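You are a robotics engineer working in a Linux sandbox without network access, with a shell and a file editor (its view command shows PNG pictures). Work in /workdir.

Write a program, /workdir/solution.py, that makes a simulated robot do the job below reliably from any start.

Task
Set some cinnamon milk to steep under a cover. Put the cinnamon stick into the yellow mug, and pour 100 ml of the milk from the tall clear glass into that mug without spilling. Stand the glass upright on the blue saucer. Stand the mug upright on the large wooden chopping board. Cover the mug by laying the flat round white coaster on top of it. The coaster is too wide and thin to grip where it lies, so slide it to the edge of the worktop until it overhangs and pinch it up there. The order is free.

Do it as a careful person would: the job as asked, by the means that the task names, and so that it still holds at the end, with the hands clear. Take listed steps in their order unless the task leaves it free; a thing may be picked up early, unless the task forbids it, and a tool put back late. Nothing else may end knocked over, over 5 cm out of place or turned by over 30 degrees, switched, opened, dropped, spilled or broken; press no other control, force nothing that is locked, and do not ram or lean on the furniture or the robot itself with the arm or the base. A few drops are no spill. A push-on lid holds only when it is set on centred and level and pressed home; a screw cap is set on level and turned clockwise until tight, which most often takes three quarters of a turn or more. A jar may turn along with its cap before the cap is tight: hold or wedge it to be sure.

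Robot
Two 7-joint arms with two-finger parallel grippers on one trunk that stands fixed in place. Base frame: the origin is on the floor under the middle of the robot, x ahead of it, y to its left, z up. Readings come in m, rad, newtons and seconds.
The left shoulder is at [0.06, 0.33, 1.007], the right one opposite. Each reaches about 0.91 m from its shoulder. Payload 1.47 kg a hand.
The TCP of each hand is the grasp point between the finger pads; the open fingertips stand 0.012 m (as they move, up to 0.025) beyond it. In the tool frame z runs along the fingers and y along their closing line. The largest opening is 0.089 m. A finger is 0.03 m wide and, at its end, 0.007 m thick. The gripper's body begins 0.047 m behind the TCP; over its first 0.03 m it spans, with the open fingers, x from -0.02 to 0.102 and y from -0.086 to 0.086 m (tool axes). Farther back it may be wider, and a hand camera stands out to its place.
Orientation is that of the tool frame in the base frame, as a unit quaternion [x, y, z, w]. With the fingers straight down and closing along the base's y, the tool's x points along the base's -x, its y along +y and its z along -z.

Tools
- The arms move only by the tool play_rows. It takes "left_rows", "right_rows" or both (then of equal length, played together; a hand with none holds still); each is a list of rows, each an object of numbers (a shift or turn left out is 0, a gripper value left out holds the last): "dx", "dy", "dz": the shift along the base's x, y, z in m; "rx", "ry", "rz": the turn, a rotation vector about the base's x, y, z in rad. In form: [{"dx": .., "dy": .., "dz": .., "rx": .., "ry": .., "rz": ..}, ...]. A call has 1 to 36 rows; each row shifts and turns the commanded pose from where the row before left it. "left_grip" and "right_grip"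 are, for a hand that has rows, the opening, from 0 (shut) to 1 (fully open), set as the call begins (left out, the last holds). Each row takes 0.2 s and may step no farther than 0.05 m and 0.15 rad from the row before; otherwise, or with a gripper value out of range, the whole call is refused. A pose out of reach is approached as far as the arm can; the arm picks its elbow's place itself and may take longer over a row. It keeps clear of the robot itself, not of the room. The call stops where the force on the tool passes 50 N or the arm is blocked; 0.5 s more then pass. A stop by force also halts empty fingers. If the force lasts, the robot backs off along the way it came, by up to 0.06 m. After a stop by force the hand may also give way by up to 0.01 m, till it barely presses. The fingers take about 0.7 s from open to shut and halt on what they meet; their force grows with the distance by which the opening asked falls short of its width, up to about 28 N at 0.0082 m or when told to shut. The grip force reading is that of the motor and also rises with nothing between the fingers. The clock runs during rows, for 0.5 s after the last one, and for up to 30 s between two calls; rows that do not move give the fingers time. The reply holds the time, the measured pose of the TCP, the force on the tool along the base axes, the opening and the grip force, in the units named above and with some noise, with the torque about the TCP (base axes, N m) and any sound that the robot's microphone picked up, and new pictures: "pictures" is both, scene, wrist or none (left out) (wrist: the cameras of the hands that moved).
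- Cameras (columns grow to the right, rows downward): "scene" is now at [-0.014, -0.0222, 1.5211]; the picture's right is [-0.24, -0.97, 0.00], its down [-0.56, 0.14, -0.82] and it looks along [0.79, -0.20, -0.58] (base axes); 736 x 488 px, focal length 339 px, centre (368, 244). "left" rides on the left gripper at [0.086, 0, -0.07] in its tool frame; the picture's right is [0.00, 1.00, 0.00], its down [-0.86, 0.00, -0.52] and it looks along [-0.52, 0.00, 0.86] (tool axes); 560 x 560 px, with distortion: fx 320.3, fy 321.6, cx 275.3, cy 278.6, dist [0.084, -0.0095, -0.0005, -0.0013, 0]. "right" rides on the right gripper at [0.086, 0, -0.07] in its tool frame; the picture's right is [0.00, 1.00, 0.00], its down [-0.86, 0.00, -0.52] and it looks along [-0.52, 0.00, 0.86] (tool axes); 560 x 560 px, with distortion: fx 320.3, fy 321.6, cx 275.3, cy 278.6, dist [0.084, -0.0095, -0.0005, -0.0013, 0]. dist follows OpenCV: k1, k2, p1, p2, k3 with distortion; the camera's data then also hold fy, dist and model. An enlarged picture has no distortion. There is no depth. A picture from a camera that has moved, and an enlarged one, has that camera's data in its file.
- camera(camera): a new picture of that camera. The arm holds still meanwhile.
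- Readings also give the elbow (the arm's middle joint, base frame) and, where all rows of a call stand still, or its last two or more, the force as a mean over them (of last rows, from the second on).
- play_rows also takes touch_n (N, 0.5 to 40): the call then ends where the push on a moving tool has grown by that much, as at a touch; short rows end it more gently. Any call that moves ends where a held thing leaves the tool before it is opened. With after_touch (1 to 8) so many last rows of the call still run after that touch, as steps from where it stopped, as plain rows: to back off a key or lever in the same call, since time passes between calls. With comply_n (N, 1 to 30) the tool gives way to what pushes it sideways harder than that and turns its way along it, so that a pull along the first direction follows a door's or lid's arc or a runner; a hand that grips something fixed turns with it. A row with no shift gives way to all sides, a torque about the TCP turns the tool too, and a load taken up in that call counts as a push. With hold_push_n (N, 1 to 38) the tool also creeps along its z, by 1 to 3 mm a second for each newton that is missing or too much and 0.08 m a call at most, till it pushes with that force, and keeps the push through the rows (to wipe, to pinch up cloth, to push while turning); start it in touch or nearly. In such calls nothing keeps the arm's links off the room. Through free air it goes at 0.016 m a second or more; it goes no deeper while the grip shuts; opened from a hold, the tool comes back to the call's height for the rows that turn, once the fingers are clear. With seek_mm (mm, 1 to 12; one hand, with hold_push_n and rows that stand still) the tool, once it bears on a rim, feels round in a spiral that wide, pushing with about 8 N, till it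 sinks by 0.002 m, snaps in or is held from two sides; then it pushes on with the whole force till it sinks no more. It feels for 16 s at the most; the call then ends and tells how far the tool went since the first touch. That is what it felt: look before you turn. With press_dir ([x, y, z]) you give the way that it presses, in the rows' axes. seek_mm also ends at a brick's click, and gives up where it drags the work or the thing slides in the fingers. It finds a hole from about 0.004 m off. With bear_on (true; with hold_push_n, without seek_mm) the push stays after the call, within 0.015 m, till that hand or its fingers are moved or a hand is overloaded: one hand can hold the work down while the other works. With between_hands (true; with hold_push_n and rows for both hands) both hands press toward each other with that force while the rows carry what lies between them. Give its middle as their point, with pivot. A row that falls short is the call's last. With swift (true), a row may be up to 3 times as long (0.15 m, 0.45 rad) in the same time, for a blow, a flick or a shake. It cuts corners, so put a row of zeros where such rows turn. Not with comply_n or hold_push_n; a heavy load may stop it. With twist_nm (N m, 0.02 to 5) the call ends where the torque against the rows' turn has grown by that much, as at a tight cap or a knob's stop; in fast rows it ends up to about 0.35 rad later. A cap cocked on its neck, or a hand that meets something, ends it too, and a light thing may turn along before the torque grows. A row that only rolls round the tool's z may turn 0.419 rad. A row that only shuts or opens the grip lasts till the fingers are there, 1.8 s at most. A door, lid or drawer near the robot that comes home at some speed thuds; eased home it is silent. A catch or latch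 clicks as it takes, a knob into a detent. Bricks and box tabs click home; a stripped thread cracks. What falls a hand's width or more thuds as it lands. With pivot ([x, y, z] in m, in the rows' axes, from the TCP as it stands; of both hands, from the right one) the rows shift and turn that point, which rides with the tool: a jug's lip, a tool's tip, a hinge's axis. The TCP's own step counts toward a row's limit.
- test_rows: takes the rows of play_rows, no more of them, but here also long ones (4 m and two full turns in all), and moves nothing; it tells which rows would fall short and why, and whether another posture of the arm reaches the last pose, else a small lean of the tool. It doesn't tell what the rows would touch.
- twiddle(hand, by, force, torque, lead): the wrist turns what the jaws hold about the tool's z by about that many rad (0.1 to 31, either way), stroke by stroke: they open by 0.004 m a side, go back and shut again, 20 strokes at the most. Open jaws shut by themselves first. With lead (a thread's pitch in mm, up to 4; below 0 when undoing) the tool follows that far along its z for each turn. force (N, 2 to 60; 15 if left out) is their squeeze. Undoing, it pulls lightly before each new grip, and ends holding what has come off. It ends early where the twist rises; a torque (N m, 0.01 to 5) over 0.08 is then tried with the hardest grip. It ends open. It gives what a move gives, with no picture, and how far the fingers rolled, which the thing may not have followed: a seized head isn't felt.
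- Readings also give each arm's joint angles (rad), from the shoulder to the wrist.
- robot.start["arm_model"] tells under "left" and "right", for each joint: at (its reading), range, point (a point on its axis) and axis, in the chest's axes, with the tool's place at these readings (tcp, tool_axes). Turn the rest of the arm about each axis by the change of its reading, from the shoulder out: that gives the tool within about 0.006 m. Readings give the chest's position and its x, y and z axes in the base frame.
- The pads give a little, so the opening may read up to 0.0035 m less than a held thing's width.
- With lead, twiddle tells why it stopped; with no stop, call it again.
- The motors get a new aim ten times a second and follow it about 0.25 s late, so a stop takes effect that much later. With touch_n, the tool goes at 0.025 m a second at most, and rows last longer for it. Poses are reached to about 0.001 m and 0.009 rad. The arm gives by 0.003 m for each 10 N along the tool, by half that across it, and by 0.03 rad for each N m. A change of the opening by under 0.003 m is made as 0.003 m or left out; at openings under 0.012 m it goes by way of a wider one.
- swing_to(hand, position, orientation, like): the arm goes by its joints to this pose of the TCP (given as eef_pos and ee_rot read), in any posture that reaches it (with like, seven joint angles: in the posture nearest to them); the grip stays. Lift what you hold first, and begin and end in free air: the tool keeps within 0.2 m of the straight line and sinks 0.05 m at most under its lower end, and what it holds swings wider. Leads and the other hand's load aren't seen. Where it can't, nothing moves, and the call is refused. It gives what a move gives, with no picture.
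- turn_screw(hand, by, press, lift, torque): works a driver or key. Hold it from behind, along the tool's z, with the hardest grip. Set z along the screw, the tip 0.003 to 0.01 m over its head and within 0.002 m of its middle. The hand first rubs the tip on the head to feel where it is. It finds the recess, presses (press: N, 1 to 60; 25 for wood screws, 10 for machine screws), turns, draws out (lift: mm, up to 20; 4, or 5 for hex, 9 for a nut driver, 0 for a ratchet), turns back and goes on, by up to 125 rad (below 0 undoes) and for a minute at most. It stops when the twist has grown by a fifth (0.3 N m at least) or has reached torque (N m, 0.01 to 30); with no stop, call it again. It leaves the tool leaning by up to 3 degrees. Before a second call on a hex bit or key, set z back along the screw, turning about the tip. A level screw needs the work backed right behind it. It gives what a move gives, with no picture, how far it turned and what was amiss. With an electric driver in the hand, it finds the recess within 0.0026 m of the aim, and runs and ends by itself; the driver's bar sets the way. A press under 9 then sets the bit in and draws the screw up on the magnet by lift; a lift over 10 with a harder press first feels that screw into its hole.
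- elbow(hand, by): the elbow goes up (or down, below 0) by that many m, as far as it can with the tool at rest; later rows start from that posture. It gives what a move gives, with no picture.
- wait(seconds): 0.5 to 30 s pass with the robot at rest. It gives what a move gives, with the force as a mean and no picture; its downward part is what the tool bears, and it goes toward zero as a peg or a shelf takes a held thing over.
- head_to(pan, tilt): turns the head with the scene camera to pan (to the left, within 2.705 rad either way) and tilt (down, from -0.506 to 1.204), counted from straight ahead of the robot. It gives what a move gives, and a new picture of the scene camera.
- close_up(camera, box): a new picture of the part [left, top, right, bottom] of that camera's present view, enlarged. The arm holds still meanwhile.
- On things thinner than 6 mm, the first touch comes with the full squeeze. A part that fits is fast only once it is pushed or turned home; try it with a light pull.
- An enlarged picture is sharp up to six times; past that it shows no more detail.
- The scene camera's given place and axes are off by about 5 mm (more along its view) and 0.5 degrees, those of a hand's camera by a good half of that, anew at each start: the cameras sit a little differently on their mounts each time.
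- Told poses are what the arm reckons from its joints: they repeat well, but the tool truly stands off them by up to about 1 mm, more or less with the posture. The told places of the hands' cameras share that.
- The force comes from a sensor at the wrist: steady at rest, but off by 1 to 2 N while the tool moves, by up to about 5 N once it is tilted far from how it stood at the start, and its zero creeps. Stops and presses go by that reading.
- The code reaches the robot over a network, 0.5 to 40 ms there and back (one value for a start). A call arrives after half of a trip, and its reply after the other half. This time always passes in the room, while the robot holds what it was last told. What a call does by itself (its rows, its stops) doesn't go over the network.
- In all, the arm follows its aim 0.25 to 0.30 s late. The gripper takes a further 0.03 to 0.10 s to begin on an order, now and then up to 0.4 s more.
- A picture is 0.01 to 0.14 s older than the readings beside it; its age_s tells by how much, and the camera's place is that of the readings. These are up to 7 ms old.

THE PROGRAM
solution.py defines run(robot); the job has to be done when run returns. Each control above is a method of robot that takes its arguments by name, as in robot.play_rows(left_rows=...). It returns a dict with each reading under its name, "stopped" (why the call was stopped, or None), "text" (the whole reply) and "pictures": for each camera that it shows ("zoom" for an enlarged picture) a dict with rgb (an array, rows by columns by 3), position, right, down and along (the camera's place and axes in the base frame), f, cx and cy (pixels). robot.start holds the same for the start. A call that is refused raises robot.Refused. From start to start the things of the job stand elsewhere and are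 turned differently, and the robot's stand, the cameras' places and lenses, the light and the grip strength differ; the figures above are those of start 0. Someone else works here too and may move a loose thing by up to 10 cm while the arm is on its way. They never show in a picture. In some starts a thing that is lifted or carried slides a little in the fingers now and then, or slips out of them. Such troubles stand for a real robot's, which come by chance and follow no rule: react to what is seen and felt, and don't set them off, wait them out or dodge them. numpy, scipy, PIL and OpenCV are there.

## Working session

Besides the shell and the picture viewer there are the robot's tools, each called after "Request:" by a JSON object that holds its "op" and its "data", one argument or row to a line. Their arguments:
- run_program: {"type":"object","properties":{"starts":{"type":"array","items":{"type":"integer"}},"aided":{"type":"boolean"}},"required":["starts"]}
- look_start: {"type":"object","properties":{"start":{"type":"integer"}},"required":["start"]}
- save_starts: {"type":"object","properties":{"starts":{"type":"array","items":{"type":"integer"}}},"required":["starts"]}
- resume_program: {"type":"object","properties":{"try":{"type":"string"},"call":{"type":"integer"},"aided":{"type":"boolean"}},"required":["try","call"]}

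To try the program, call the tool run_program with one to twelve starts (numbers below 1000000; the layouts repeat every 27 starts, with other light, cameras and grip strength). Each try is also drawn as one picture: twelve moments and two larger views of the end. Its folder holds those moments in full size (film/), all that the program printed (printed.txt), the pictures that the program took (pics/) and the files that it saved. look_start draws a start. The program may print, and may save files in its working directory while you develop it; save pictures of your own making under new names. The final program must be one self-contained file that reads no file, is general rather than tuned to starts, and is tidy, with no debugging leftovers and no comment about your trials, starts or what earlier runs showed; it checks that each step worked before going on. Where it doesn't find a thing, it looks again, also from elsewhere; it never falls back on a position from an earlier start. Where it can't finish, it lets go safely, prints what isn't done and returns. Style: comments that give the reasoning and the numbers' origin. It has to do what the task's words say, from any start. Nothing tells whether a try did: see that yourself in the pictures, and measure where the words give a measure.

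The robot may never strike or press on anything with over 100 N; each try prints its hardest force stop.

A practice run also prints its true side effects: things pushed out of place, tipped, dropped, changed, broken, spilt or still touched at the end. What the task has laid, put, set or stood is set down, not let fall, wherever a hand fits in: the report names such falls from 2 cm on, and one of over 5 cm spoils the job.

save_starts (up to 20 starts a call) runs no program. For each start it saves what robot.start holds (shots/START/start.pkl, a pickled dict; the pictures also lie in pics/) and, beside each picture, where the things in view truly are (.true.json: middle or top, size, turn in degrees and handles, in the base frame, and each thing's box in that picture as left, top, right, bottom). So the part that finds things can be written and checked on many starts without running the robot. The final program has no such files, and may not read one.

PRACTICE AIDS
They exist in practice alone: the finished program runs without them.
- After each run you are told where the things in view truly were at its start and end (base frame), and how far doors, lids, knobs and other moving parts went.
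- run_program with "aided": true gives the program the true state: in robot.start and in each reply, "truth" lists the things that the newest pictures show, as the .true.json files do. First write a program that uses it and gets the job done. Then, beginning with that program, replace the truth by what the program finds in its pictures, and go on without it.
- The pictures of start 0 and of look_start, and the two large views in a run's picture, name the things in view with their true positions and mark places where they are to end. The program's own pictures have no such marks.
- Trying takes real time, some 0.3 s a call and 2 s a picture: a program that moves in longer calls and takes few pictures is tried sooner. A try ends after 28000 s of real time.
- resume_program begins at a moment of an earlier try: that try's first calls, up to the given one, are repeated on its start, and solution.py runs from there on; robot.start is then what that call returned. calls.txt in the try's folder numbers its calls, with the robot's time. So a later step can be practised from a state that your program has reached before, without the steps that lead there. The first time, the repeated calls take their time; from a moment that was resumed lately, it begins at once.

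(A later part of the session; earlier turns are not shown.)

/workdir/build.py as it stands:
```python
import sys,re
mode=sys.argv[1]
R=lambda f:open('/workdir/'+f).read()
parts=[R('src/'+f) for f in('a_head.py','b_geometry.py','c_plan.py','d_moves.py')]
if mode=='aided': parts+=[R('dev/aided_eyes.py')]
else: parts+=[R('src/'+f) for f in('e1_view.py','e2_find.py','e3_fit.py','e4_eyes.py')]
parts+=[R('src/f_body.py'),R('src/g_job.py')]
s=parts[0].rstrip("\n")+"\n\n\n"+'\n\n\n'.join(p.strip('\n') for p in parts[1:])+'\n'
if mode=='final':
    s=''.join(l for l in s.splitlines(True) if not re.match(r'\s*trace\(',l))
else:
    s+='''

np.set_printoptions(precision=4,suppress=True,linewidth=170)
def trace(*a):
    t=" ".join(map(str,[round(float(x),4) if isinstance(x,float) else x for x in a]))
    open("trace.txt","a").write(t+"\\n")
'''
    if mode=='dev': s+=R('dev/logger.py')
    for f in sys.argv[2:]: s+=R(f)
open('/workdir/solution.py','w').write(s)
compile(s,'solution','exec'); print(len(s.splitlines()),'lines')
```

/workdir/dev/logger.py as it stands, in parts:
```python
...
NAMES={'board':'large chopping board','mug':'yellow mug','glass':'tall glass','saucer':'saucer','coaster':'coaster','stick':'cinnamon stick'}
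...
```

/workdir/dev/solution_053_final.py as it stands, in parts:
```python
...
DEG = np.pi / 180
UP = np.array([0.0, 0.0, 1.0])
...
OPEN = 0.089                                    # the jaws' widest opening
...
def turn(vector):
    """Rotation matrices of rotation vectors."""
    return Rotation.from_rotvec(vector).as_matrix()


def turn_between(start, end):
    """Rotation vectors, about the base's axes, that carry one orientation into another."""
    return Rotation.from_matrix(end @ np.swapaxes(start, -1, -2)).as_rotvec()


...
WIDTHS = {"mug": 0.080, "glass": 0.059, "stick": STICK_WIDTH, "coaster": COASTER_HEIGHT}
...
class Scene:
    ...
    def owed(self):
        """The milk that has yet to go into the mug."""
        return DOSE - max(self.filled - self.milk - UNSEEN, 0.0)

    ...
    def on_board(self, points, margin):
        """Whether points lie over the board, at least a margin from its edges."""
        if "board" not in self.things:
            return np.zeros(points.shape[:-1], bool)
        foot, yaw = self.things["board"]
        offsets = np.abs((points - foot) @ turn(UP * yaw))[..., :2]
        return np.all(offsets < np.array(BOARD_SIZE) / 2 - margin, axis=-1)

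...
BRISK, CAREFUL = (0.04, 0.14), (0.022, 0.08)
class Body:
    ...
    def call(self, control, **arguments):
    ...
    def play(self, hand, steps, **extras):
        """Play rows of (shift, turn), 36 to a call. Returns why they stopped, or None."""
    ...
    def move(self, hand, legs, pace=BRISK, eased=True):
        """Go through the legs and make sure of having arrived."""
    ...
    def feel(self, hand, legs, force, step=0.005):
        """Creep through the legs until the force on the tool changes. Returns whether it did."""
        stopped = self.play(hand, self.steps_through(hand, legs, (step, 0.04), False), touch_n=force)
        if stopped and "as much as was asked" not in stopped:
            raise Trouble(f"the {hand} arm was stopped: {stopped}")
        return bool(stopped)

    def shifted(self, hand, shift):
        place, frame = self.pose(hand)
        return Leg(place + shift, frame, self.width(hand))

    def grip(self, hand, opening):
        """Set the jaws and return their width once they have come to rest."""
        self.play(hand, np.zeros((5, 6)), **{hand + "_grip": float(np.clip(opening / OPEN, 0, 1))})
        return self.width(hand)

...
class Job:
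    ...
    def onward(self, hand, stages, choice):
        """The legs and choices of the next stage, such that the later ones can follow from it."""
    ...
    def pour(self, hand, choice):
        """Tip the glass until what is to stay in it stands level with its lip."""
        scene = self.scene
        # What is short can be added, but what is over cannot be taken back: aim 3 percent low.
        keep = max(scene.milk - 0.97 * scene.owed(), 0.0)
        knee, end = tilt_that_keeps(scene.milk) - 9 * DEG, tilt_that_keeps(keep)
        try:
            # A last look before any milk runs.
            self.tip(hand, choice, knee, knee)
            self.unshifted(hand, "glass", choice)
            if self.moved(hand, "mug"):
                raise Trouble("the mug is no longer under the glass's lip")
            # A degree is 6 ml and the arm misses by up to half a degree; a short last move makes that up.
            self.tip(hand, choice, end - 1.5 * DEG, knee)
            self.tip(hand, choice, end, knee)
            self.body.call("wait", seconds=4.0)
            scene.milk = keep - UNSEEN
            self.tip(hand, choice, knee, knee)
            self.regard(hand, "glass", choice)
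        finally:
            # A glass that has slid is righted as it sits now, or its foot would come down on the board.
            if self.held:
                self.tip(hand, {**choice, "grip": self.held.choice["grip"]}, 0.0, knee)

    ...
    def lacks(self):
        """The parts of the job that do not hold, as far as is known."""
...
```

```bash
cd /workdir; cat > dev/exp_inject.py <<'E'

# practice only: let the carried vessel drop through the fingers while it crosses the board's edge
_convey=Job.convey; _done=[]
class _End(BaseException): pass
def _inj(s,hand,name,stages,choice,check):
    if name==NAME and not _done:
        _done.append(1)
        legs,planned=s.onward(hand,stages,choice); grip=choice['grip']; last=s.body.shifted(hand,0); part=None
        D=DS[int(abs(s.body.robot.start['pictures']['scene']['position'][0])*1e5+abs(s.body.robot.start['pictures']['scene']['rgb'].sum())%97)%len(DS)]
        for done,(a,b) in enumerate(zip([last]+legs[:-1],legs[:-1])):
            shift,spin=b.place-a.place,turn_between(a.frame,b.frame)
            for share in np.linspace(0,1,200):
                p=b._replace(place=a.place+share*shift,frame=turn(share*spin)@a.frame)
                if part is None and done>0 and s.scene.on_board(p.place+p.frame@grip.foot,-D): part=legs[:done]+[p]; way=shift/np.linalg.norm(shift)
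        if part:
            s.body.feel(hand,part,2.8)
            s.body.play(hand,[np.r_[way*0.004,0,0,0]],**{hand+'_grip':(WIDTHS[name]+0.0008)/OPEN})
            s.body.play(hand,[np.zeros(6)],**{hand+'_grip':(WIDTHS[name]-0.011)/OPEN})
            r=s.body.call('wait',seconds=1.0); t=s.body.call('camera',camera=hand)
            print('INJECT',name,'D',D,'pitch %.0f'%(choice['pitch']/DEG),'width',r[hand+'_gripper_width'],r[hand+'_finger_force'],r[hand+'_force'],[(x['centre'],x['tilt']) for x in t['truth'] if x['name']==NAMES[name]])
            choice=check(hand,name,choice)
    return _convey(s,hand,name,stages,choice,check)
Job.convey=_inj
_adv=Job.advance
def _advance(s):
    if _done and (NAME not in s.lacks() if NAME=='mug' else s.scene.milk<s.scene.filled-50): raise _End()
    return _adv(s)
Job.advance=_advance
_run=run
def run(robot):
    try: _run(robot)
    except _End: print('RECOVERED')
E
echo 'NAME="mug"; DS=[0.04,0.03,0.02,0.01,0.0]' > dev/exp_tmp.py; python build.py dev dev/exp_inject.py dev/exp_tmp.py
cd runs; for d in 041_* 049_* 05[013]_*; do n=$(awk '$4=="wait"{ if ($2-p>3.5) c++ } {p=$2} END{print c+0}' $d/calls.txt); echo "$n $(grep -o 'Done: [0-9]*' $d/printed.txt | cut -c7-)"; done | sort -n -k1,1 -k2,2 | awk '{a[$1]=a[$1]" "$2} END{for(k in a) print k":"a[k]}'
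```

```text
2522 lines
0: 
1:  95 95 95 96 97 97 97 97 97 97 98 98 98 98 98 98 98 98 98 98 99 99 100 100 100 101 102 102 103 103 104 104 104 106 107 109 109
2: 96 99 99 100 102 103 103 103 104 104 104 104 105 106 106 106 109
3: 96 101 104 105
```

Request:
{"op": "run_program", "data": {
  "starts": [1051,1048,1049,1050,1052,1054,1055,1057,1058,1059],
  "aided": true
}}

```text
start 1051: the program ran to its end; ended at 225 s after 128 calls; force stops 0; side effects: none; picture: runs/057_start1051/film.png
truly, at the start (base frame, m): cinnamon stick middle [0.609, 0.313, 0.915], turned 140.0 degrees; yellow mug middle [0.779, 0.2, 0.956], turned 0.0 degrees; tall glass middle [0.718, 0.375, 0.98], turned -118.0 degrees; saucer middle [0.642, 0.522, 0.919], turned 117.0 degrees; large chopping board top [0.715, -0.085, 0.928], turned 0.0 degrees; coaster middle [0.545, 0.197, 0.913], turned 90.0 degrees
truly, at the end (base frame, m): cinnamon stick middle [0.609, 0.313, 0.915], turned 140.0 degrees; yellow mug middle [0.631, -0.038, 0.974], turned -5.0 degrees; tall glass middle [0.718, 0.375, 0.98], turned -118.0 degrees; saucer middle [0.642, 0.522, 0.919], turned 117.0 degrees; large chopping board top [0.715, -0.085, 0.928], turned 0.0 degrees; coaster middle [0.545, 0.197, 0.913], turned 90.0 degrees; large chopping board middle [0.715, -0.085, 0.919], turned 0.0 degrees
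Trouble: list index out of range.
RECOVERED

start 1048: the program ran to its end; ended at 218 s after 126 calls; force stops 0; side effects: none; picture: runs/057_start1048/film.png
truly, at the start (base frame, m): cinnamon stick middle [0.507, 0.486, 0.915], turned -163.0 degrees; yellow mug middle [0.779, 0.25, 0.956], turned 0.0 degrees; tall glass middle [0.661, 0.624, 0.98], turned -150.0 degrees; saucer middle [0.675, 0.48, 0.919], turned -156.0 degrees; large chopping board top [0.715, -0.035, 0.928], turned 0.0 degrees; coaster middle [0.566, 0.226, 0.913], turned -71.0 degrees
truly, at the end (base frame, m): cinnamon stick middle [0.507, 0.486, 0.915], turned -163.0 degrees; yellow mug middle [0.631, 0.019, 0.974], turned -9.0 degrees; tall glass middle [0.661, 0.624, 0.98], turned -150.0 degrees; saucer middle [0.675, 0.48, 0.919], turned -156.0 degrees; large chopping board top [0.715, -0.035, 0.928], turned 0.0 degrees; coaster middle [0.566, 0.226, 0.913], turned -71.0 degrees; large chopping board middle [0.715, -0.035, 0.919], turned 0.0 degrees
Trouble: list index out of range.
RECOVERED

start 1049: the program ran to its end; ended at 191 s after 102 calls; force stops 0; side effects: none; picture: runs/057_start1049/film.png
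truly, at the start (base frame, m): cinnamon stick middle [0.662, -0.195, 0.915], turned 4.0 degrees; yellow mug middle [0.779, -0.3, 0.956], turned 0.0 degrees; tall glass middle [0.565, 0.0, 0.98], turned 101.0 degrees; saucer middle [0.631, 0.138, 0.919], turned -149.0 degrees; large chopping board top [0.715, -0.585, 0.928], turned 0.0 degrees; coaster middle [0.526, -0.297, 0.913], turned -174.0 degrees
truly, at the end (base frame, m): cinnamon stick middle [0.662, -0.195, 0.915], turned 4.0 degrees; yellow mug middle [0.666, -0.548, 0.974], turned -54.0 degrees; tall glass middle [0.565, 0.0, 0.98], turned 101.0 degrees; saucer middle [0.631, 0.138, 0.919], turned -149.0 degrees; large chopping board top [0.715, -0.585, 0.928], turned 0.0 degrees; coaster middle [0.526, -0.297, 0.913], turned -174.0 degrees; large chopping board middle [0.715, -0.585, 0.919], turned 0.0 degrees
Trouble: list index out of range.
RECOVERED

start 1050: the program ran to its end; ended at 186 s after 102 calls; force stops 0; side effects: none; picture: runs/057_start1050/film.png
truly, at the start (base frame, m): cinnamon stick middle [0.566, 0.253, 0.915], turned 2.0 degrees; yellow mug middle [0.711, 0.154, 0.956], turned 88.0 degrees; tall glass middle [0.733, 0.456, 0.98], turned 118.0 degrees; saucer middle [0.557, 0.421, 0.919], turned -131.0 degrees; large chopping board top [0.715, -0.135, 0.928], turned 0.0 degrees; coaster middle [0.557, 0.139, 0.913], turned -10.0 degrees; large chopping board middle [0.715, -0.135, 0.919], turned 0.0 degrees
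truly, at the end (base frame, m): cinnamon stick middle [0.566, 0.253, 0.915], turned 2.0 degrees; yellow mug middle [0.619, -0.069, 0.974], turned 70.0 degrees; tall glass middle [0.733, 0.456, 0.98], turned 118.0 degrees; saucer middle [0.557, 0.421, 0.919], turned -131.0 degrees; large chopping board top [0.715, -0.135, 0.928], turned 0.0 degrees; coaster middle [0.557, 0.139, 0.913], turned -10.0 degrees; large chopping board middle [0.715, -0.135, 0.919], turned 0.0 degrees
Trouble: list index out of range.
RECOVERED

start 1052: the program ran to its end; ended at 208 s after 121 calls; force stops 0; side effects: none; picture: runs/057_start1052/film.png
truly, at the start (base frame, m): cinnamon stick middle [0.488, 0.246, 0.915], turned 21.0 degrees; yellow mug middle [0.708, 0.327, 0.956], turned -45.0 degrees; tall glass middle [0.557, 0.672, 0.98], turned 44.0 degrees; saucer middle [0.431, 0.361, 0.919], turned -47.0 degrees; large chopping board top [0.919, 0.092, 0.928], turned 45.0 degrees; coaster middle [0.618, 0.174, 0.913], turned -16.0 degrees
truly, at the end (base frame, m): cinnamon stick middle [0.488, 0.246, 0.915], turned 21.0 degrees; yellow mug middle [0.823, 0.04, 0.974], turned -54.0 degrees; tall glass middle [0.557, 0.672, 0.98], turned 44.0 degrees; saucer middle [0.431, 0.361, 0.919], turned -47.0 degrees; large chopping board top [0.919, 0.092, 0.928], turned 45.0 degrees; coaster middle [0.618, 0.174, 0.913], turned -16.0 degrees; large chopping board middle [0.919, 0.092, 0.919], turned 45.0 degrees
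truly, parts that move: island top drawer slides from 0 (shut) to 430 (open) mm: 0 at the start, 0 to 0 on the way, 0 at the end
Trouble: list index out of range.
RECOVERED

start 1054: the program ran to its end; ended at 188 s after 106 calls; force stops 0; side effects: none; picture: runs/057_start1054/film.png
truly, at the start (base frame, m): cinnamon stick middle [0.564, 0.344, 0.915], turned 24.0 degrees; yellow mug middle [0.732, 0.154, 0.956], turned 84.0 degrees; tall glass middle [0.712, 0.396, 0.98], turned 106.0 degrees; saucer middle [0.544, 0.568, 0.919], turned -177.0 degrees; large chopping board top [0.715, -0.085, 0.928], turned 0.0 degrees; coaster middle [0.59, 0.194, 0.913], turned -78.0 degrees
truly, at the end (base frame, m): cinnamon stick middle [0.564, 0.344, 0.915], turned 24.0 degrees; yellow mug middle [0.614, -0.015, 0.974], turned 92.0 degrees; tall glass middle [0.712, 0.396, 0.98], turned 106.0 degrees; saucer middle [0.544, 0.568, 0.919], turned -177.0 degrees; large chopping board top [0.715, -0.085, 0.928], turned 0.0 degrees; coaster middle [0.59, 0.194, 0.913], turned -78.0 degrees; large chopping board middle [0.715, -0.085, 0.919], turned 0.0 degrees
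Trouble: list index out of range.
RECOVERED

start 1055: the program ran to its end; ended at 200 s after 112 calls; force stops 0; side effects: none; picture: runs/057_start1055/film.png
truly, at the start (base frame, m): cinnamon stick middle [0.746, 0.281, 0.915], turned -75.0 degrees; yellow mug middle [0.779, 0.15, 0.956], turned 0.0 degrees; tall glass middle [0.697, 0.536, 0.98], turned 164.0 degrees; saucer middle [0.641, 0.365, 0.919], turned 89.0 degrees; large chopping board top [0.715, -0.135, 0.928], turned 0.0 degrees; coaster middle [0.602, 0.123, 0.913], turned 85.0 degrees
truly, at the end (base frame, m): cinnamon stick middle [0.746, 0.281, 0.915], turned -75.0 degrees; yellow mug middle [0.629, -0.089, 0.974], turned -24.0 degrees; tall glass middle [0.697, 0.536, 0.98], turned 164.0 degrees; saucer middle [0.641, 0.365, 0.919], turned 89.0 degrees; large chopping board top [0.715, -0.135, 0.928], turned 0.0 degrees; coaster middle [0.602, 0.123, 0.913], turned 85.0 degrees; large chopping board middle [0.715, -0.135, 0.919], turned 0.0 degrees
Trouble: list index out of range.
RECOVERED

start 1057: the program ran to its end; ended at 179 s after 102 calls; force stops 0; side effects: none; picture: runs/057_start1057/film.png
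truly, at the start (base frame, m): cinnamon stick middle [0.634, 0.536, 0.915], turned -120.0 degrees; yellow mug middle [0.779, 0.2, 0.956], turned 0.0 degrees; tall glass middle [0.709, 0.318, 0.98], turned -64.0 degrees; saucer middle [0.57, 0.372, 0.919], turned 18.0 degrees; large chopping board top [0.715, -0.085, 0.928], turned 0.0 degrees; coaster middle [0.598, 0.181, 0.913], turned 14.0 degrees
truly, at the end (base frame, m): cinnamon stick middle [0.634, 0.536, 0.915], turned -120.0 degrees; yellow mug middle [0.629, -0.041, 0.974], turned -24.0 degrees; tall glass middle [0.709, 0.318, 0.98], turned -64.0 degrees; saucer middle [0.57, 0.372, 0.919], turned 18.0 degrees; large chopping board top [0.715, -0.085, 0.928], turned 0.0 degrees; coaster middle [0.598, 0.181, 0.913], turned 14.0 degrees; large chopping board middle [0.715, -0.085, 0.919], turned 0.0 degrees
Trouble: list index out of range.
RECOVERED

start 1058: the program ran to its end; ended at 190 s after 113 calls; force stops 0; side effects: none; picture: runs/057_start1058/film.png
truly, at the start (base frame, m): cinnamon stick middle [0.54, 0.47, 0.915], turned -61.0 degrees; yellow mug middle [0.74, 0.268, 0.956], turned -51.0 degrees; tall glass middle [0.569, 0.67, 0.98], turned -107.0 degrees; saucer middle [0.29, 0.475, 0.919], turned 177.0 degrees; large chopping board top [0.919, 0.092, 0.928], turned 45.0 degrees; coaster middle [0.622, 0.198, 0.913], turned 45.0 degrees
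truly, at the end (base frame, m): yellow mug middle [0.822, 0.039, 0.974], turned -50.0 degrees; tall glass middle [0.569, 0.67, 0.98], turned -107.0 degrees; large chopping board top [0.919, 0.092, 0.928], turned 45.0 degrees; coaster middle [0.622, 0.198, 0.913], turned 45.0 degrees; large chopping board middle [0.919, 0.092, 0.919], turned 45.0 degrees
truly, parts that move: island top drawer slides from 0 (shut) to 430 (open) mm: 0 at the start, 0 to 0 on the way, 0 at the end
Trouble: list index out of range.
RECOVERED

start 1059: the program ran to its end; ended at 299 s after 180 calls; force stops 0; side effects: none; picture: runs/057_start1059/film.png
truly, at the start (base frame, m): cinnamon stick middle [0.711, -0.286, 0.915], turned -69.0 degrees; yellow mug middle [0.692, -0.409, 0.956], turned -45.0 degrees; tall glass middle [0.814, -0.016, 0.98], turned -87.0 degrees; saucer middle [0.755, -0.172, 0.919], turned -124.0 degrees; large chopping board top [0.446, -0.566, 0.928], turned -45.0 degrees; coaster middle [0.568, -0.231, 0.913], turned -56.0 degrees
truly, at the end (base frame, m): cinnamon stick middle [0.711, -0.286, 0.915], turned -69.0 degrees; yellow mug middle [0.494, -0.633, 0.974], turned -76.0 degrees; tall glass middle [0.814, -0.016, 0.98], turned -87.0 degrees; saucer middle [0.755, -0.172, 0.919], turned -124.0 degrees; large chopping board top [0.445, -0.566, 0.928], turned -45.0 degrees; coaster middle [0.568, -0.231, 0.913], turned -56.0 degrees; large chopping board middle [0.445, -0.566, 0.919], turned -45.0 degrees
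Trouble: list index out of range.
Trouble: the mug keeps meeting something.
RECOVERED
```

```bash
cd /workdir/runs; for d in 057_*; do echo "== $d"; grep -A30 -m1 "TROUBLE" $d/trace.txt | grep "seat\|convey mug\|stood" | cut -c1-110 | head -8; grep " wait " $d/moves.txt | head -1 | awk '{print $(NF-5),$(NF-4),$(NF-3),$(NF-2),$(NF-1)}'; done
```

```text
== 057_start1048
    rec=dict(tag=[n for n in st if n in('look_round','look_at','seat','gauge','survey','find_worktop')][-1],st
PIC 20 left work/clear_hands/put_down/regard/seat/hand_views t=96.3
  seat mug 1.0 [-0.0034  0.0001 -0.0357] -0.338
convey mug True 97.9 [0.3, 1.8, -0.5] 28.5
PIC 21 left work/clear_hands/put_down/_inj/convey/regard/seat/hand_views t=99.4
  seat mug 1.0 [-0.0006 -0.     -0.0001] -0.3615
[1.5, 2.0, 1.9] 0.0797 28.1
== 057_start1049
    rec=dict(tag=[n for n in st if n in('look_round','look_at','seat','gauge','survey','find_worktop')][-1],st
PIC 18 right work/clear_hands/put_down/regard/seat/hand_views t=84.7
  seat mug 1.0 [-0.0056  0.0001 -0.0323] -0.1585
[0.4, -0.2, 0.1] 0.078 16.4
== 057_start1050
    rec=dict(tag=[n for n in st if n in('look_round','look_at','seat','gauge','survey','find_worktop')][-1],st
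PIC 17 right work/clear_hands/put_down/regard/seat/hand_views t=73.0
  seat mug 0.9125 [ 0.0041  0.     -0.0192] -0.3642
convey mug True 74.6 [-1.3, 0.7, 1.2] 28.1
PIC 18 right work/clear_hands/put_down/_inj/convey/regard/seat/hand_views t=76.2
  seat mug 0.85 [-0.0002  0.      0.0002] -0.1406
[-1.1, 1.0, 1.2] 0.0801 28.0
== 057_start1051
    rec=dict(tag=[n for n in st if n in('look_round','look_at','seat','gauge','survey','find_worktop')][-1],st
PIC 20 left work/clear_hands/put_down/regard/seat/hand_views t=102.2
  seat mug 1.0 [-0.0015 -0.0001 -0.0181] -0.2749
convey mug True 103.8 [-0.4, -1.7, 0.2] 17.1
PIC 21 left work/clear_hands/put_down/_inj/convey/regard/seat/hand_views t=105.4
  seat mug 1.0 [-0.0003  0.      0.0003] -0.0814
[-0.5, -0.8, 1.1] 0.078 16.1
== 057_start1052
    rec=dict(tag=[n for n in st if n in('look_round','look_at','seat','gauge','survey','find_worktop')][-1],st
PIC 21 left work/clear_hands/put_down/regard/seat/hand_views t=103.9
  seat mug 0.7875 [-0.0046  0.0001 -0.0195] 5.4958
convey mug True 105.6 [-0.1, 0.1, -1.0] 23.9
PIC 22 left work/clear_hands/put_down/_inj/convey/regard/seat/hand_views t=107.1
  seat mug 0.7875 [-0.     -0.      0.0003] 0.0173
[0.1, 2.8, 3.5] 0.0788 23.8
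== 057_start1054
    rec=dict(tag=[n for n in st if n in('look_round','look_at','seat','gauge','survey','find_worktop')][-1],st
PIC 17 right work/clear_hands/put_down/regard/seat/hand_views t=77.8
  seat mug 1.0 [-0.0002 -0.     -0.0372] -0.6146
convey mug True 79.3 [0.2, 1.3, 0.0] 24.6
PIC 18 right work/clear_hands/put_down/_inj/convey/regard/seat/hand_views t=80.9
  seat mug 1.0 [ 0.0002 -0.     -0.    ] 0.0941
[-1.9, 1.0, 1.2] 0.0785 24.8
== 057_start1055
    rec=dict(tag=[n for n in st if n in('look_round','look_at','seat','gauge','survey','find_worktop')][-1],st
PIC 20 right work/clear_hands/put_down/regard/seat/hand_views t=99.5
  seat mug 1.0 [-0.0006  0.0001 -0.0182] -0.4004
convey mug True 101.2 [-0.6, 0.3, 0.4] 23.1
PIC 21 right work/clear_hands/put_down/_inj/convey/regard/seat/hand_views t=102.8
  seat mug 1.0 [-0.0001  0.      0.0002] -0.0471
[-0.6, 2.1, 2.8] 0.0777 23.4
== 057_start1057
    rec=dict(tag=[n for n in st if n in('look_round','look_at','seat','gauge','survey','find_worktop')][-1],st
PIC 17 left work/clear_hands/put_down/regard/seat/hand_views t=79.5
  seat mug 1.0 [-0.0017  0.0001 -0.0187] -0.9701
convey mug True 81.0 [0.1, -1.4, -1.6] 23.4
PIC 18 left work/clear_hands/put_down/_inj/convey/regard/seat/hand_views t=82.6
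  seat mug 1.0 [-0.0002 -0.      0.0001] -0.1241
[0.5, -1.0, -1.4] 0.0774 23.0
== 057_start1058
    rec=dict(tag=[n for n in st if n in('look_round','look_at','seat','gauge','survey','find_worktop')][-1],st
PIC 17 left work/clear_hands/put_down/regard/seat/hand_views t=77.0
  seat mug 0.7625 [-0.0054  0.     -0.0241] 6.977
convey mug True 78.6 [-3.5, -1.8, -2.9] 23.6
PIC 18 left work/clear_hands/put_down/_inj/convey/regard/seat/hand_views t=80.1
  seat mug 0.7625 [ 0.0007 -0.     -0.    ] 0.4726
[-3.7, 1.2, 1.7] 0.0774 24.1
== 057_start1059
    rec=dict(tag=[n for n in st if n in('look_round','look_at','seat','gauge','survey','find_worktop')][-1],st
PIC 25 right work/clear_hands/put_down/regard/seat/hand_views t=135.7
  seat mug 1.0 [-0.003   0.0001 -0.0359] -1.3092
convey mug True 137.1 [1.6, 2.2, 0.3] 26.2
PIC 26 right work/clear_hands/put_down/_inj/convey/regard/seat/hand_views t=138.6
  seat mug 0.9875 [-0.001   0.      0.0001] -0.6163
[2.1, 2.1, 1.6] 0.0792 26.5
```

```bash
cd /workdir; python - <<'E'
s=open('dev/exp_inject.py').read()
s=s.replace("t=s.body.call('camera',camera=hand)","t=s.body.robot.camera(camera=hand)")
s=s.replace("            s.body.feel(hand,part,2.8)\n","            s.body.feel(hand,part,2.8)\n            s.body.move(hand,[s.body.shifted(hand,UP*(0.093+EXTRA-0.035-choice['height']))],CAREFUL) if NAME=='mug' else None\n")
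open('dev/exp_inject.py','w').write(s)
E
echo 'NAME="mug"; DS=[0.036,0.038,0.04,0.042]; EXTRA=0.003' > dev/exp_tmp.py; python build.py dev dev/exp_inject.py dev/exp_tmp.py
```

```text
2523 lines
```

Request:
{"op": "run_program", "data": {
  "starts": [1051,1048,1049,1050,1054,1055,1057,1056],
  "aided": true
}}

```text
start 1051: the program ran to its end; ended at 222 s after 125 calls; force stops 0; side effects: none; picture: runs/058_start1051/film.png
truly, at the start (base frame, m): cinnamon stick middle [0.609, 0.313, 0.915], turned 140.0 degrees; yellow mug middle [0.779, 0.2, 0.956], turned 0.0 degrees; tall glass middle [0.718, 0.375, 0.98], turned -118.0 degrees; saucer middle [0.642, 0.522, 0.919], turned 117.0 degrees; large chopping board top [0.715, -0.085, 0.928], turned 0.0 degrees; coaster middle [0.545, 0.197, 0.913], turned 90.0 degrees
truly, at the end (base frame, m): cinnamon stick middle [0.609, 0.313, 0.915], turned 140.0 degrees; yellow mug middle [0.632, -0.04, 0.974], turned -18.0 degrees; tall glass middle [0.718, 0.375, 0.98], turned -118.0 degrees; saucer middle [0.642, 0.522, 0.919], turned 117.0 degrees; large chopping board top [0.715, -0.085, 0.928], turned 0.0 degrees; coaster middle [0.545, 0.197, 0.913], turned 90.0 degrees; large chopping board middle [0.715, -0.085, 0.919], turned 0.0 degrees
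INJECT mug D 0.04 pitch 20 width 0.0768 20.2 [-0.5, -1.0, 0.2] [([0.73, 0.116, 0.957], 3)]
Trouble: the mug has slid in the fingers.
RECOVERED

start 1048: the program ran to its end; ended at 212 s after 125 calls; force stops 0; side effects: none; picture: runs/058_start1048/film.png
truly, at the start (base frame, m): cinnamon stick middle [0.507, 0.486, 0.915], turned -163.0 degrees; yellow mug middle [0.779, 0.25, 0.956], turned 0.0 degrees; tall glass middle [0.661, 0.624, 0.98], turned -150.0 degrees; saucer middle [0.675, 0.48, 0.919], turned -156.0 degrees; large chopping board top [0.715, -0.035, 0.928], turned 0.0 degrees; coaster middle [0.566, 0.226, 0.913], turned -71.0 degrees
truly, at the end (base frame, m): cinnamon stick middle [0.507, 0.486, 0.915], turned -163.0 degrees; yellow mug middle [0.628, 0.011, 0.974], turned -33.0 degrees; tall glass middle [0.661, 0.624, 0.98], turned -150.0 degrees; saucer middle [0.675, 0.48, 0.919], turned -156.0 degrees; large chopping board top [0.715, -0.035, 0.928], turned 0.0 degrees; coaster middle [0.566, 0.226, 0.913], turned -71.0 degrees; large chopping board middle [0.715, -0.035, 0.919], turned 0.0 degrees
INJECT mug D 0.042 pitch 20 width 0.0797 28.1 [1.2, 1.3, -0.6] [([0.724, 0.167, 0.956], 0)]
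Trouble: the mug has slid in the fingers.
RECOVERED

start 1049: the program ran to its end; ended at 194 s after 112 calls; force stops 0; side effects: none; picture: runs/058_start1049/film.png
truly, at the start (base frame, m): cinnamon stick middle [0.662, -0.195, 0.915], turned 4.0 degrees; yellow mug middle [0.779, -0.3, 0.956], turned 0.0 degrees; tall glass middle [0.565, 0.0, 0.98], turned 101.0 degrees; saucer middle [0.631, 0.138, 0.919], turned -149.0 degrees; large chopping board top [0.715, -0.585, 0.928], turned 0.0 degrees; coaster middle [0.526, -0.297, 0.913], turned -174.0 degrees
truly, at the end (base frame, m): cinnamon stick middle [0.662, -0.195, 0.915], turned 4.0 degrees; yellow mug middle [0.672, -0.585, 0.974], turned -12.0 degrees; tall glass middle [0.565, 0.0, 0.98], turned 101.0 degrees; saucer middle [0.631, 0.138, 0.919], turned -149.0 degrees; large chopping board top [0.715, -0.585, 0.928], turned 0.0 degrees; coaster middle [0.526, -0.297, 0.913], turned -174.0 degrees; large chopping board middle [0.715, -0.585, 0.919], turned 0.0 degrees
INJECT mug D 0.038 pitch 20 width 0.078 18.1 [0.3, 0.9, 0.0] [([0.744, -0.39, 0.956], 0)]
Trouble: the mug has slid in the fingers.
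RECOVERED

start 1050: the program ran to its end; ended at 193 s after 107 calls; force stops 0; side effects: none; picture: runs/058_start1050/film.png
truly, at the start (base frame, m): cinnamon stick middle [0.566, 0.253, 0.915], turned 2.0 degrees; yellow mug middle [0.711, 0.154, 0.956], turned 88.0 degrees; tall glass middle [0.733, 0.456, 0.98], turned 118.0 degrees; saucer middle [0.557, 0.421, 0.919], turned -131.0 degrees; large chopping board top [0.715, -0.135, 0.928], turned 0.0 degrees; coaster middle [0.557, 0.139, 0.913], turned -10.0 degrees; large chopping board middle [0.715, -0.135, 0.919], turned 0.0 degrees
truly, at the end (base frame, m): cinnamon stick middle [0.566, 0.253, 0.915], turned 2.0 degrees; yellow mug middle [0.632, -0.076, 0.974], turned 30.0 degrees; tall glass middle [0.733, 0.456, 0.98], turned 118.0 degrees; saucer middle [0.557, 0.421, 0.919], turned -131.0 degrees; large chopping board top [0.715, -0.135, 0.928], turned 0.0 degrees; coaster middle [0.557, 0.139, 0.913], turned -10.0 degrees; large chopping board middle [0.715, -0.135, 0.919], turned 0.0 degrees
INJECT mug D 0.036 pitch 20 width 0.0781 26.0 [-1.4, 4.1, 3.2] [([0.746, 0.079, 0.957], 2)]
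Trouble: the mug has slid in the fingers.
RECOVERED

start 1054: the program ran to its end; ended at 301 s after 169 calls; force stops 0; side effects: yellow mug tipped; picture: runs/058_start1054/film.png
truly, at the start (base frame, m): cinnamon stick middle [0.564, 0.344, 0.915], turned 24.0 degrees; yellow mug middle [0.732, 0.154, 0.956], turned 84.0 degrees; tall glass middle [0.712, 0.396, 0.98], turned 106.0 degrees; saucer middle [0.544, 0.568, 0.919], turned -177.0 degrees; large chopping board top [0.715, -0.085, 0.928], turned 0.0 degrees; coaster middle [0.59, 0.194, 0.913], turned -78.0 degrees
truly, at the end (base frame, m): cinnamon stick middle [0.564, 0.344, 0.915], turned 24.0 degrees; yellow mug middle [0.664, 0.187, 0.946], turned 42.0 degrees; tall glass middle [0.543, 0.569, 0.986], turned 106.0 degrees; saucer middle [0.544, 0.568, 0.919], turned -177.0 degrees; large chopping board top [0.715, -0.085, 0.928], turned 0.0 degrees; coaster middle [0.59, 0.194, 0.914], turned -78.0 degrees
truly, parts that move: island top drawer slides from 0 (shut) to 430 (open) mm: 0 at the start, 0 to 0 on the way, 0 at the end
INJECT mug D 0.036 pitch 20 width 0.0685 0.0 [-0.4, 0.6, 0.1] [([0.664, 0.187, 0.946], 78)]
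Trouble: the mug has slipped out of the fingers.
Not done: the mug is not on the board; the milk is not poured; the stick is not in the mug; the mug is not covered.

start 1055: the program ran to its end; ended at 202 s after 115 calls; force stops 0; side effects: none; picture: runs/058_start1055/film.png
truly, at the start (base frame, m): cinnamon stick middle [0.746, 0.281, 0.915], turned -75.0 degrees; yellow mug middle [0.779, 0.15, 0.956], turned 0.0 degrees; tall glass middle [0.697, 0.536, 0.98], turned 164.0 degrees; saucer middle [0.641, 0.365, 0.919], turned 89.0 degrees; large chopping board top [0.715, -0.135, 0.928], turned 0.0 degrees; coaster middle [0.602, 0.123, 0.913], turned 85.0 degrees
truly, at the end (base frame, m): cinnamon stick middle [0.746, 0.281, 0.915], turned -75.0 degrees; yellow mug middle [0.627, -0.093, 0.974], turned -29.0 degrees; tall glass middle [0.697, 0.536, 0.98], turned 164.0 degrees; saucer middle [0.641, 0.365, 0.919], turned 89.0 degrees; large chopping board top [0.715, -0.135, 0.928], turned 0.0 degrees; coaster middle [0.602, 0.123, 0.913], turned 85.0 degrees; large chopping board middle [0.715, -0.135, 0.919], turned 0.0 degrees
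INJECT mug D 0.04 pitch 20 width 0.078 23.7 [-0.7, 1.1, 0.7] [([0.724, 0.067, 0.956], 0)]
Trouble: the mug has slid in the fingers.
RECOVERED

start 1057: the program ran to its end; ended at 194 s after 105 calls; force stops 0; side effects: none; picture: runs/058_start1057/film.png
truly, at the start (base frame, m): cinnamon stick middle [0.634, 0.536, 0.915], turned -120.0 degrees; yellow mug middle [0.779, 0.2, 0.956], turned 0.0 degrees; tall glass middle [0.709, 0.318, 0.98], turned -64.0 degrees; saucer middle [0.57, 0.372, 0.919], turned 18.0 degrees; large chopping board top [0.715, -0.085, 0.928], turned 0.0 degrees; coaster middle [0.598, 0.181, 0.913], turned 14.0 degrees
truly, at the end (base frame, m): cinnamon stick middle [0.634, 0.536, 0.915], turned -120.0 degrees; yellow mug middle [0.628, -0.039, 0.974], turned -14.0 degrees; tall glass middle [0.709, 0.318, 0.98], turned -64.0 degrees; saucer middle [0.57, 0.372, 0.919], turned 18.0 degrees; large chopping board top [0.715, -0.085, 0.928], turned 0.0 degrees; coaster middle [0.598, 0.181, 0.913], turned 14.0 degrees; large chopping board middle [0.715, -0.085, 0.919], turned 0.0 degrees
INJECT mug D 0.04 pitch 20 width 0.0797 27.9 [0.3, -1.3, -1.4] [([0.723, 0.113, 0.956], 0)]
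Trouble: the mug has slid in the fingers.
RECOVERED

start 1056: the program ran to its end; ended at 208 s after 116 calls; force stops 0; side effects: none; picture: runs/058_start1056/film.png
truly, at the start (base frame, m): cinnamon stick middle [0.532, 0.188, 0.915], turned -111.0 degrees; yellow mug middle [0.779, 0.25, 0.956], turned 0.0 degrees; saucer middle [0.533, 0.497, 0.919], turned -92.0 degrees; large chopping board top [0.715, -0.035, 0.928], turned 0.0 degrees; coaster middle [0.638, 0.257, 0.913], turned 89.0 degrees
truly, at the end (base frame, m): cinnamon stick middle [0.532, 0.188, 0.915], turned -111.0 degrees; yellow mug middle [0.631, 0.016, 0.974], turned -13.0 degrees; tall glass middle [0.713, 0.637, 0.98], turned -170.0 degrees; saucer middle [0.533, 0.497, 0.919], turned -92.0 degrees; large chopping board top [0.715, -0.035, 0.928], turned 0.0 degrees; coaster middle [0.638, 0.257, 0.913], turned 89.0 degrees; large chopping board middle [0.715, -0.035, 0.919], turned 0.0 degrees
INJECT mug D 0.036 pitch 20 width 0.0792 27.6 [0.8, 1.6, 0.6] [([0.742, 0.209, 0.958], 7)]
Trouble: the mug has slid in the fingers.
RECOVERED
```

```bash
cd /workdir; python - <<'E'
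s=open('src/g_job.py').read()
a='''aim 3 percent low.
        keep = max(scene.milk - 0.97 * scene.owed(), 0.0)'''
b='''aim 3 ml low.
        keep = max(scene.milk - scene.owed() + 3.0, 0.0)'''
assert s.count(a)==1
open('src/g_job.py','w').write(s.replace(a,b))
E
python build.py final; diff solution.py dev/solution_053_final.py; grep -c "trace\|pickle\|truth\|open(" solution.py; cp solution.py dev/solution_059_final.py
```

```text
2435 lines
2161,2162c2161,2162
<         # What is short can be added, but what is over cannot be taken back: aim 3 ml low.
<         keep = max(scene.milk - scene.owed() + 3.0, 0.0)
---
>         # What is short can be added, but what is over cannot be taken back: aim 3 percent low.
>         keep = max(scene.milk - 0.97 * scene.owed(), 0.0)
0
```

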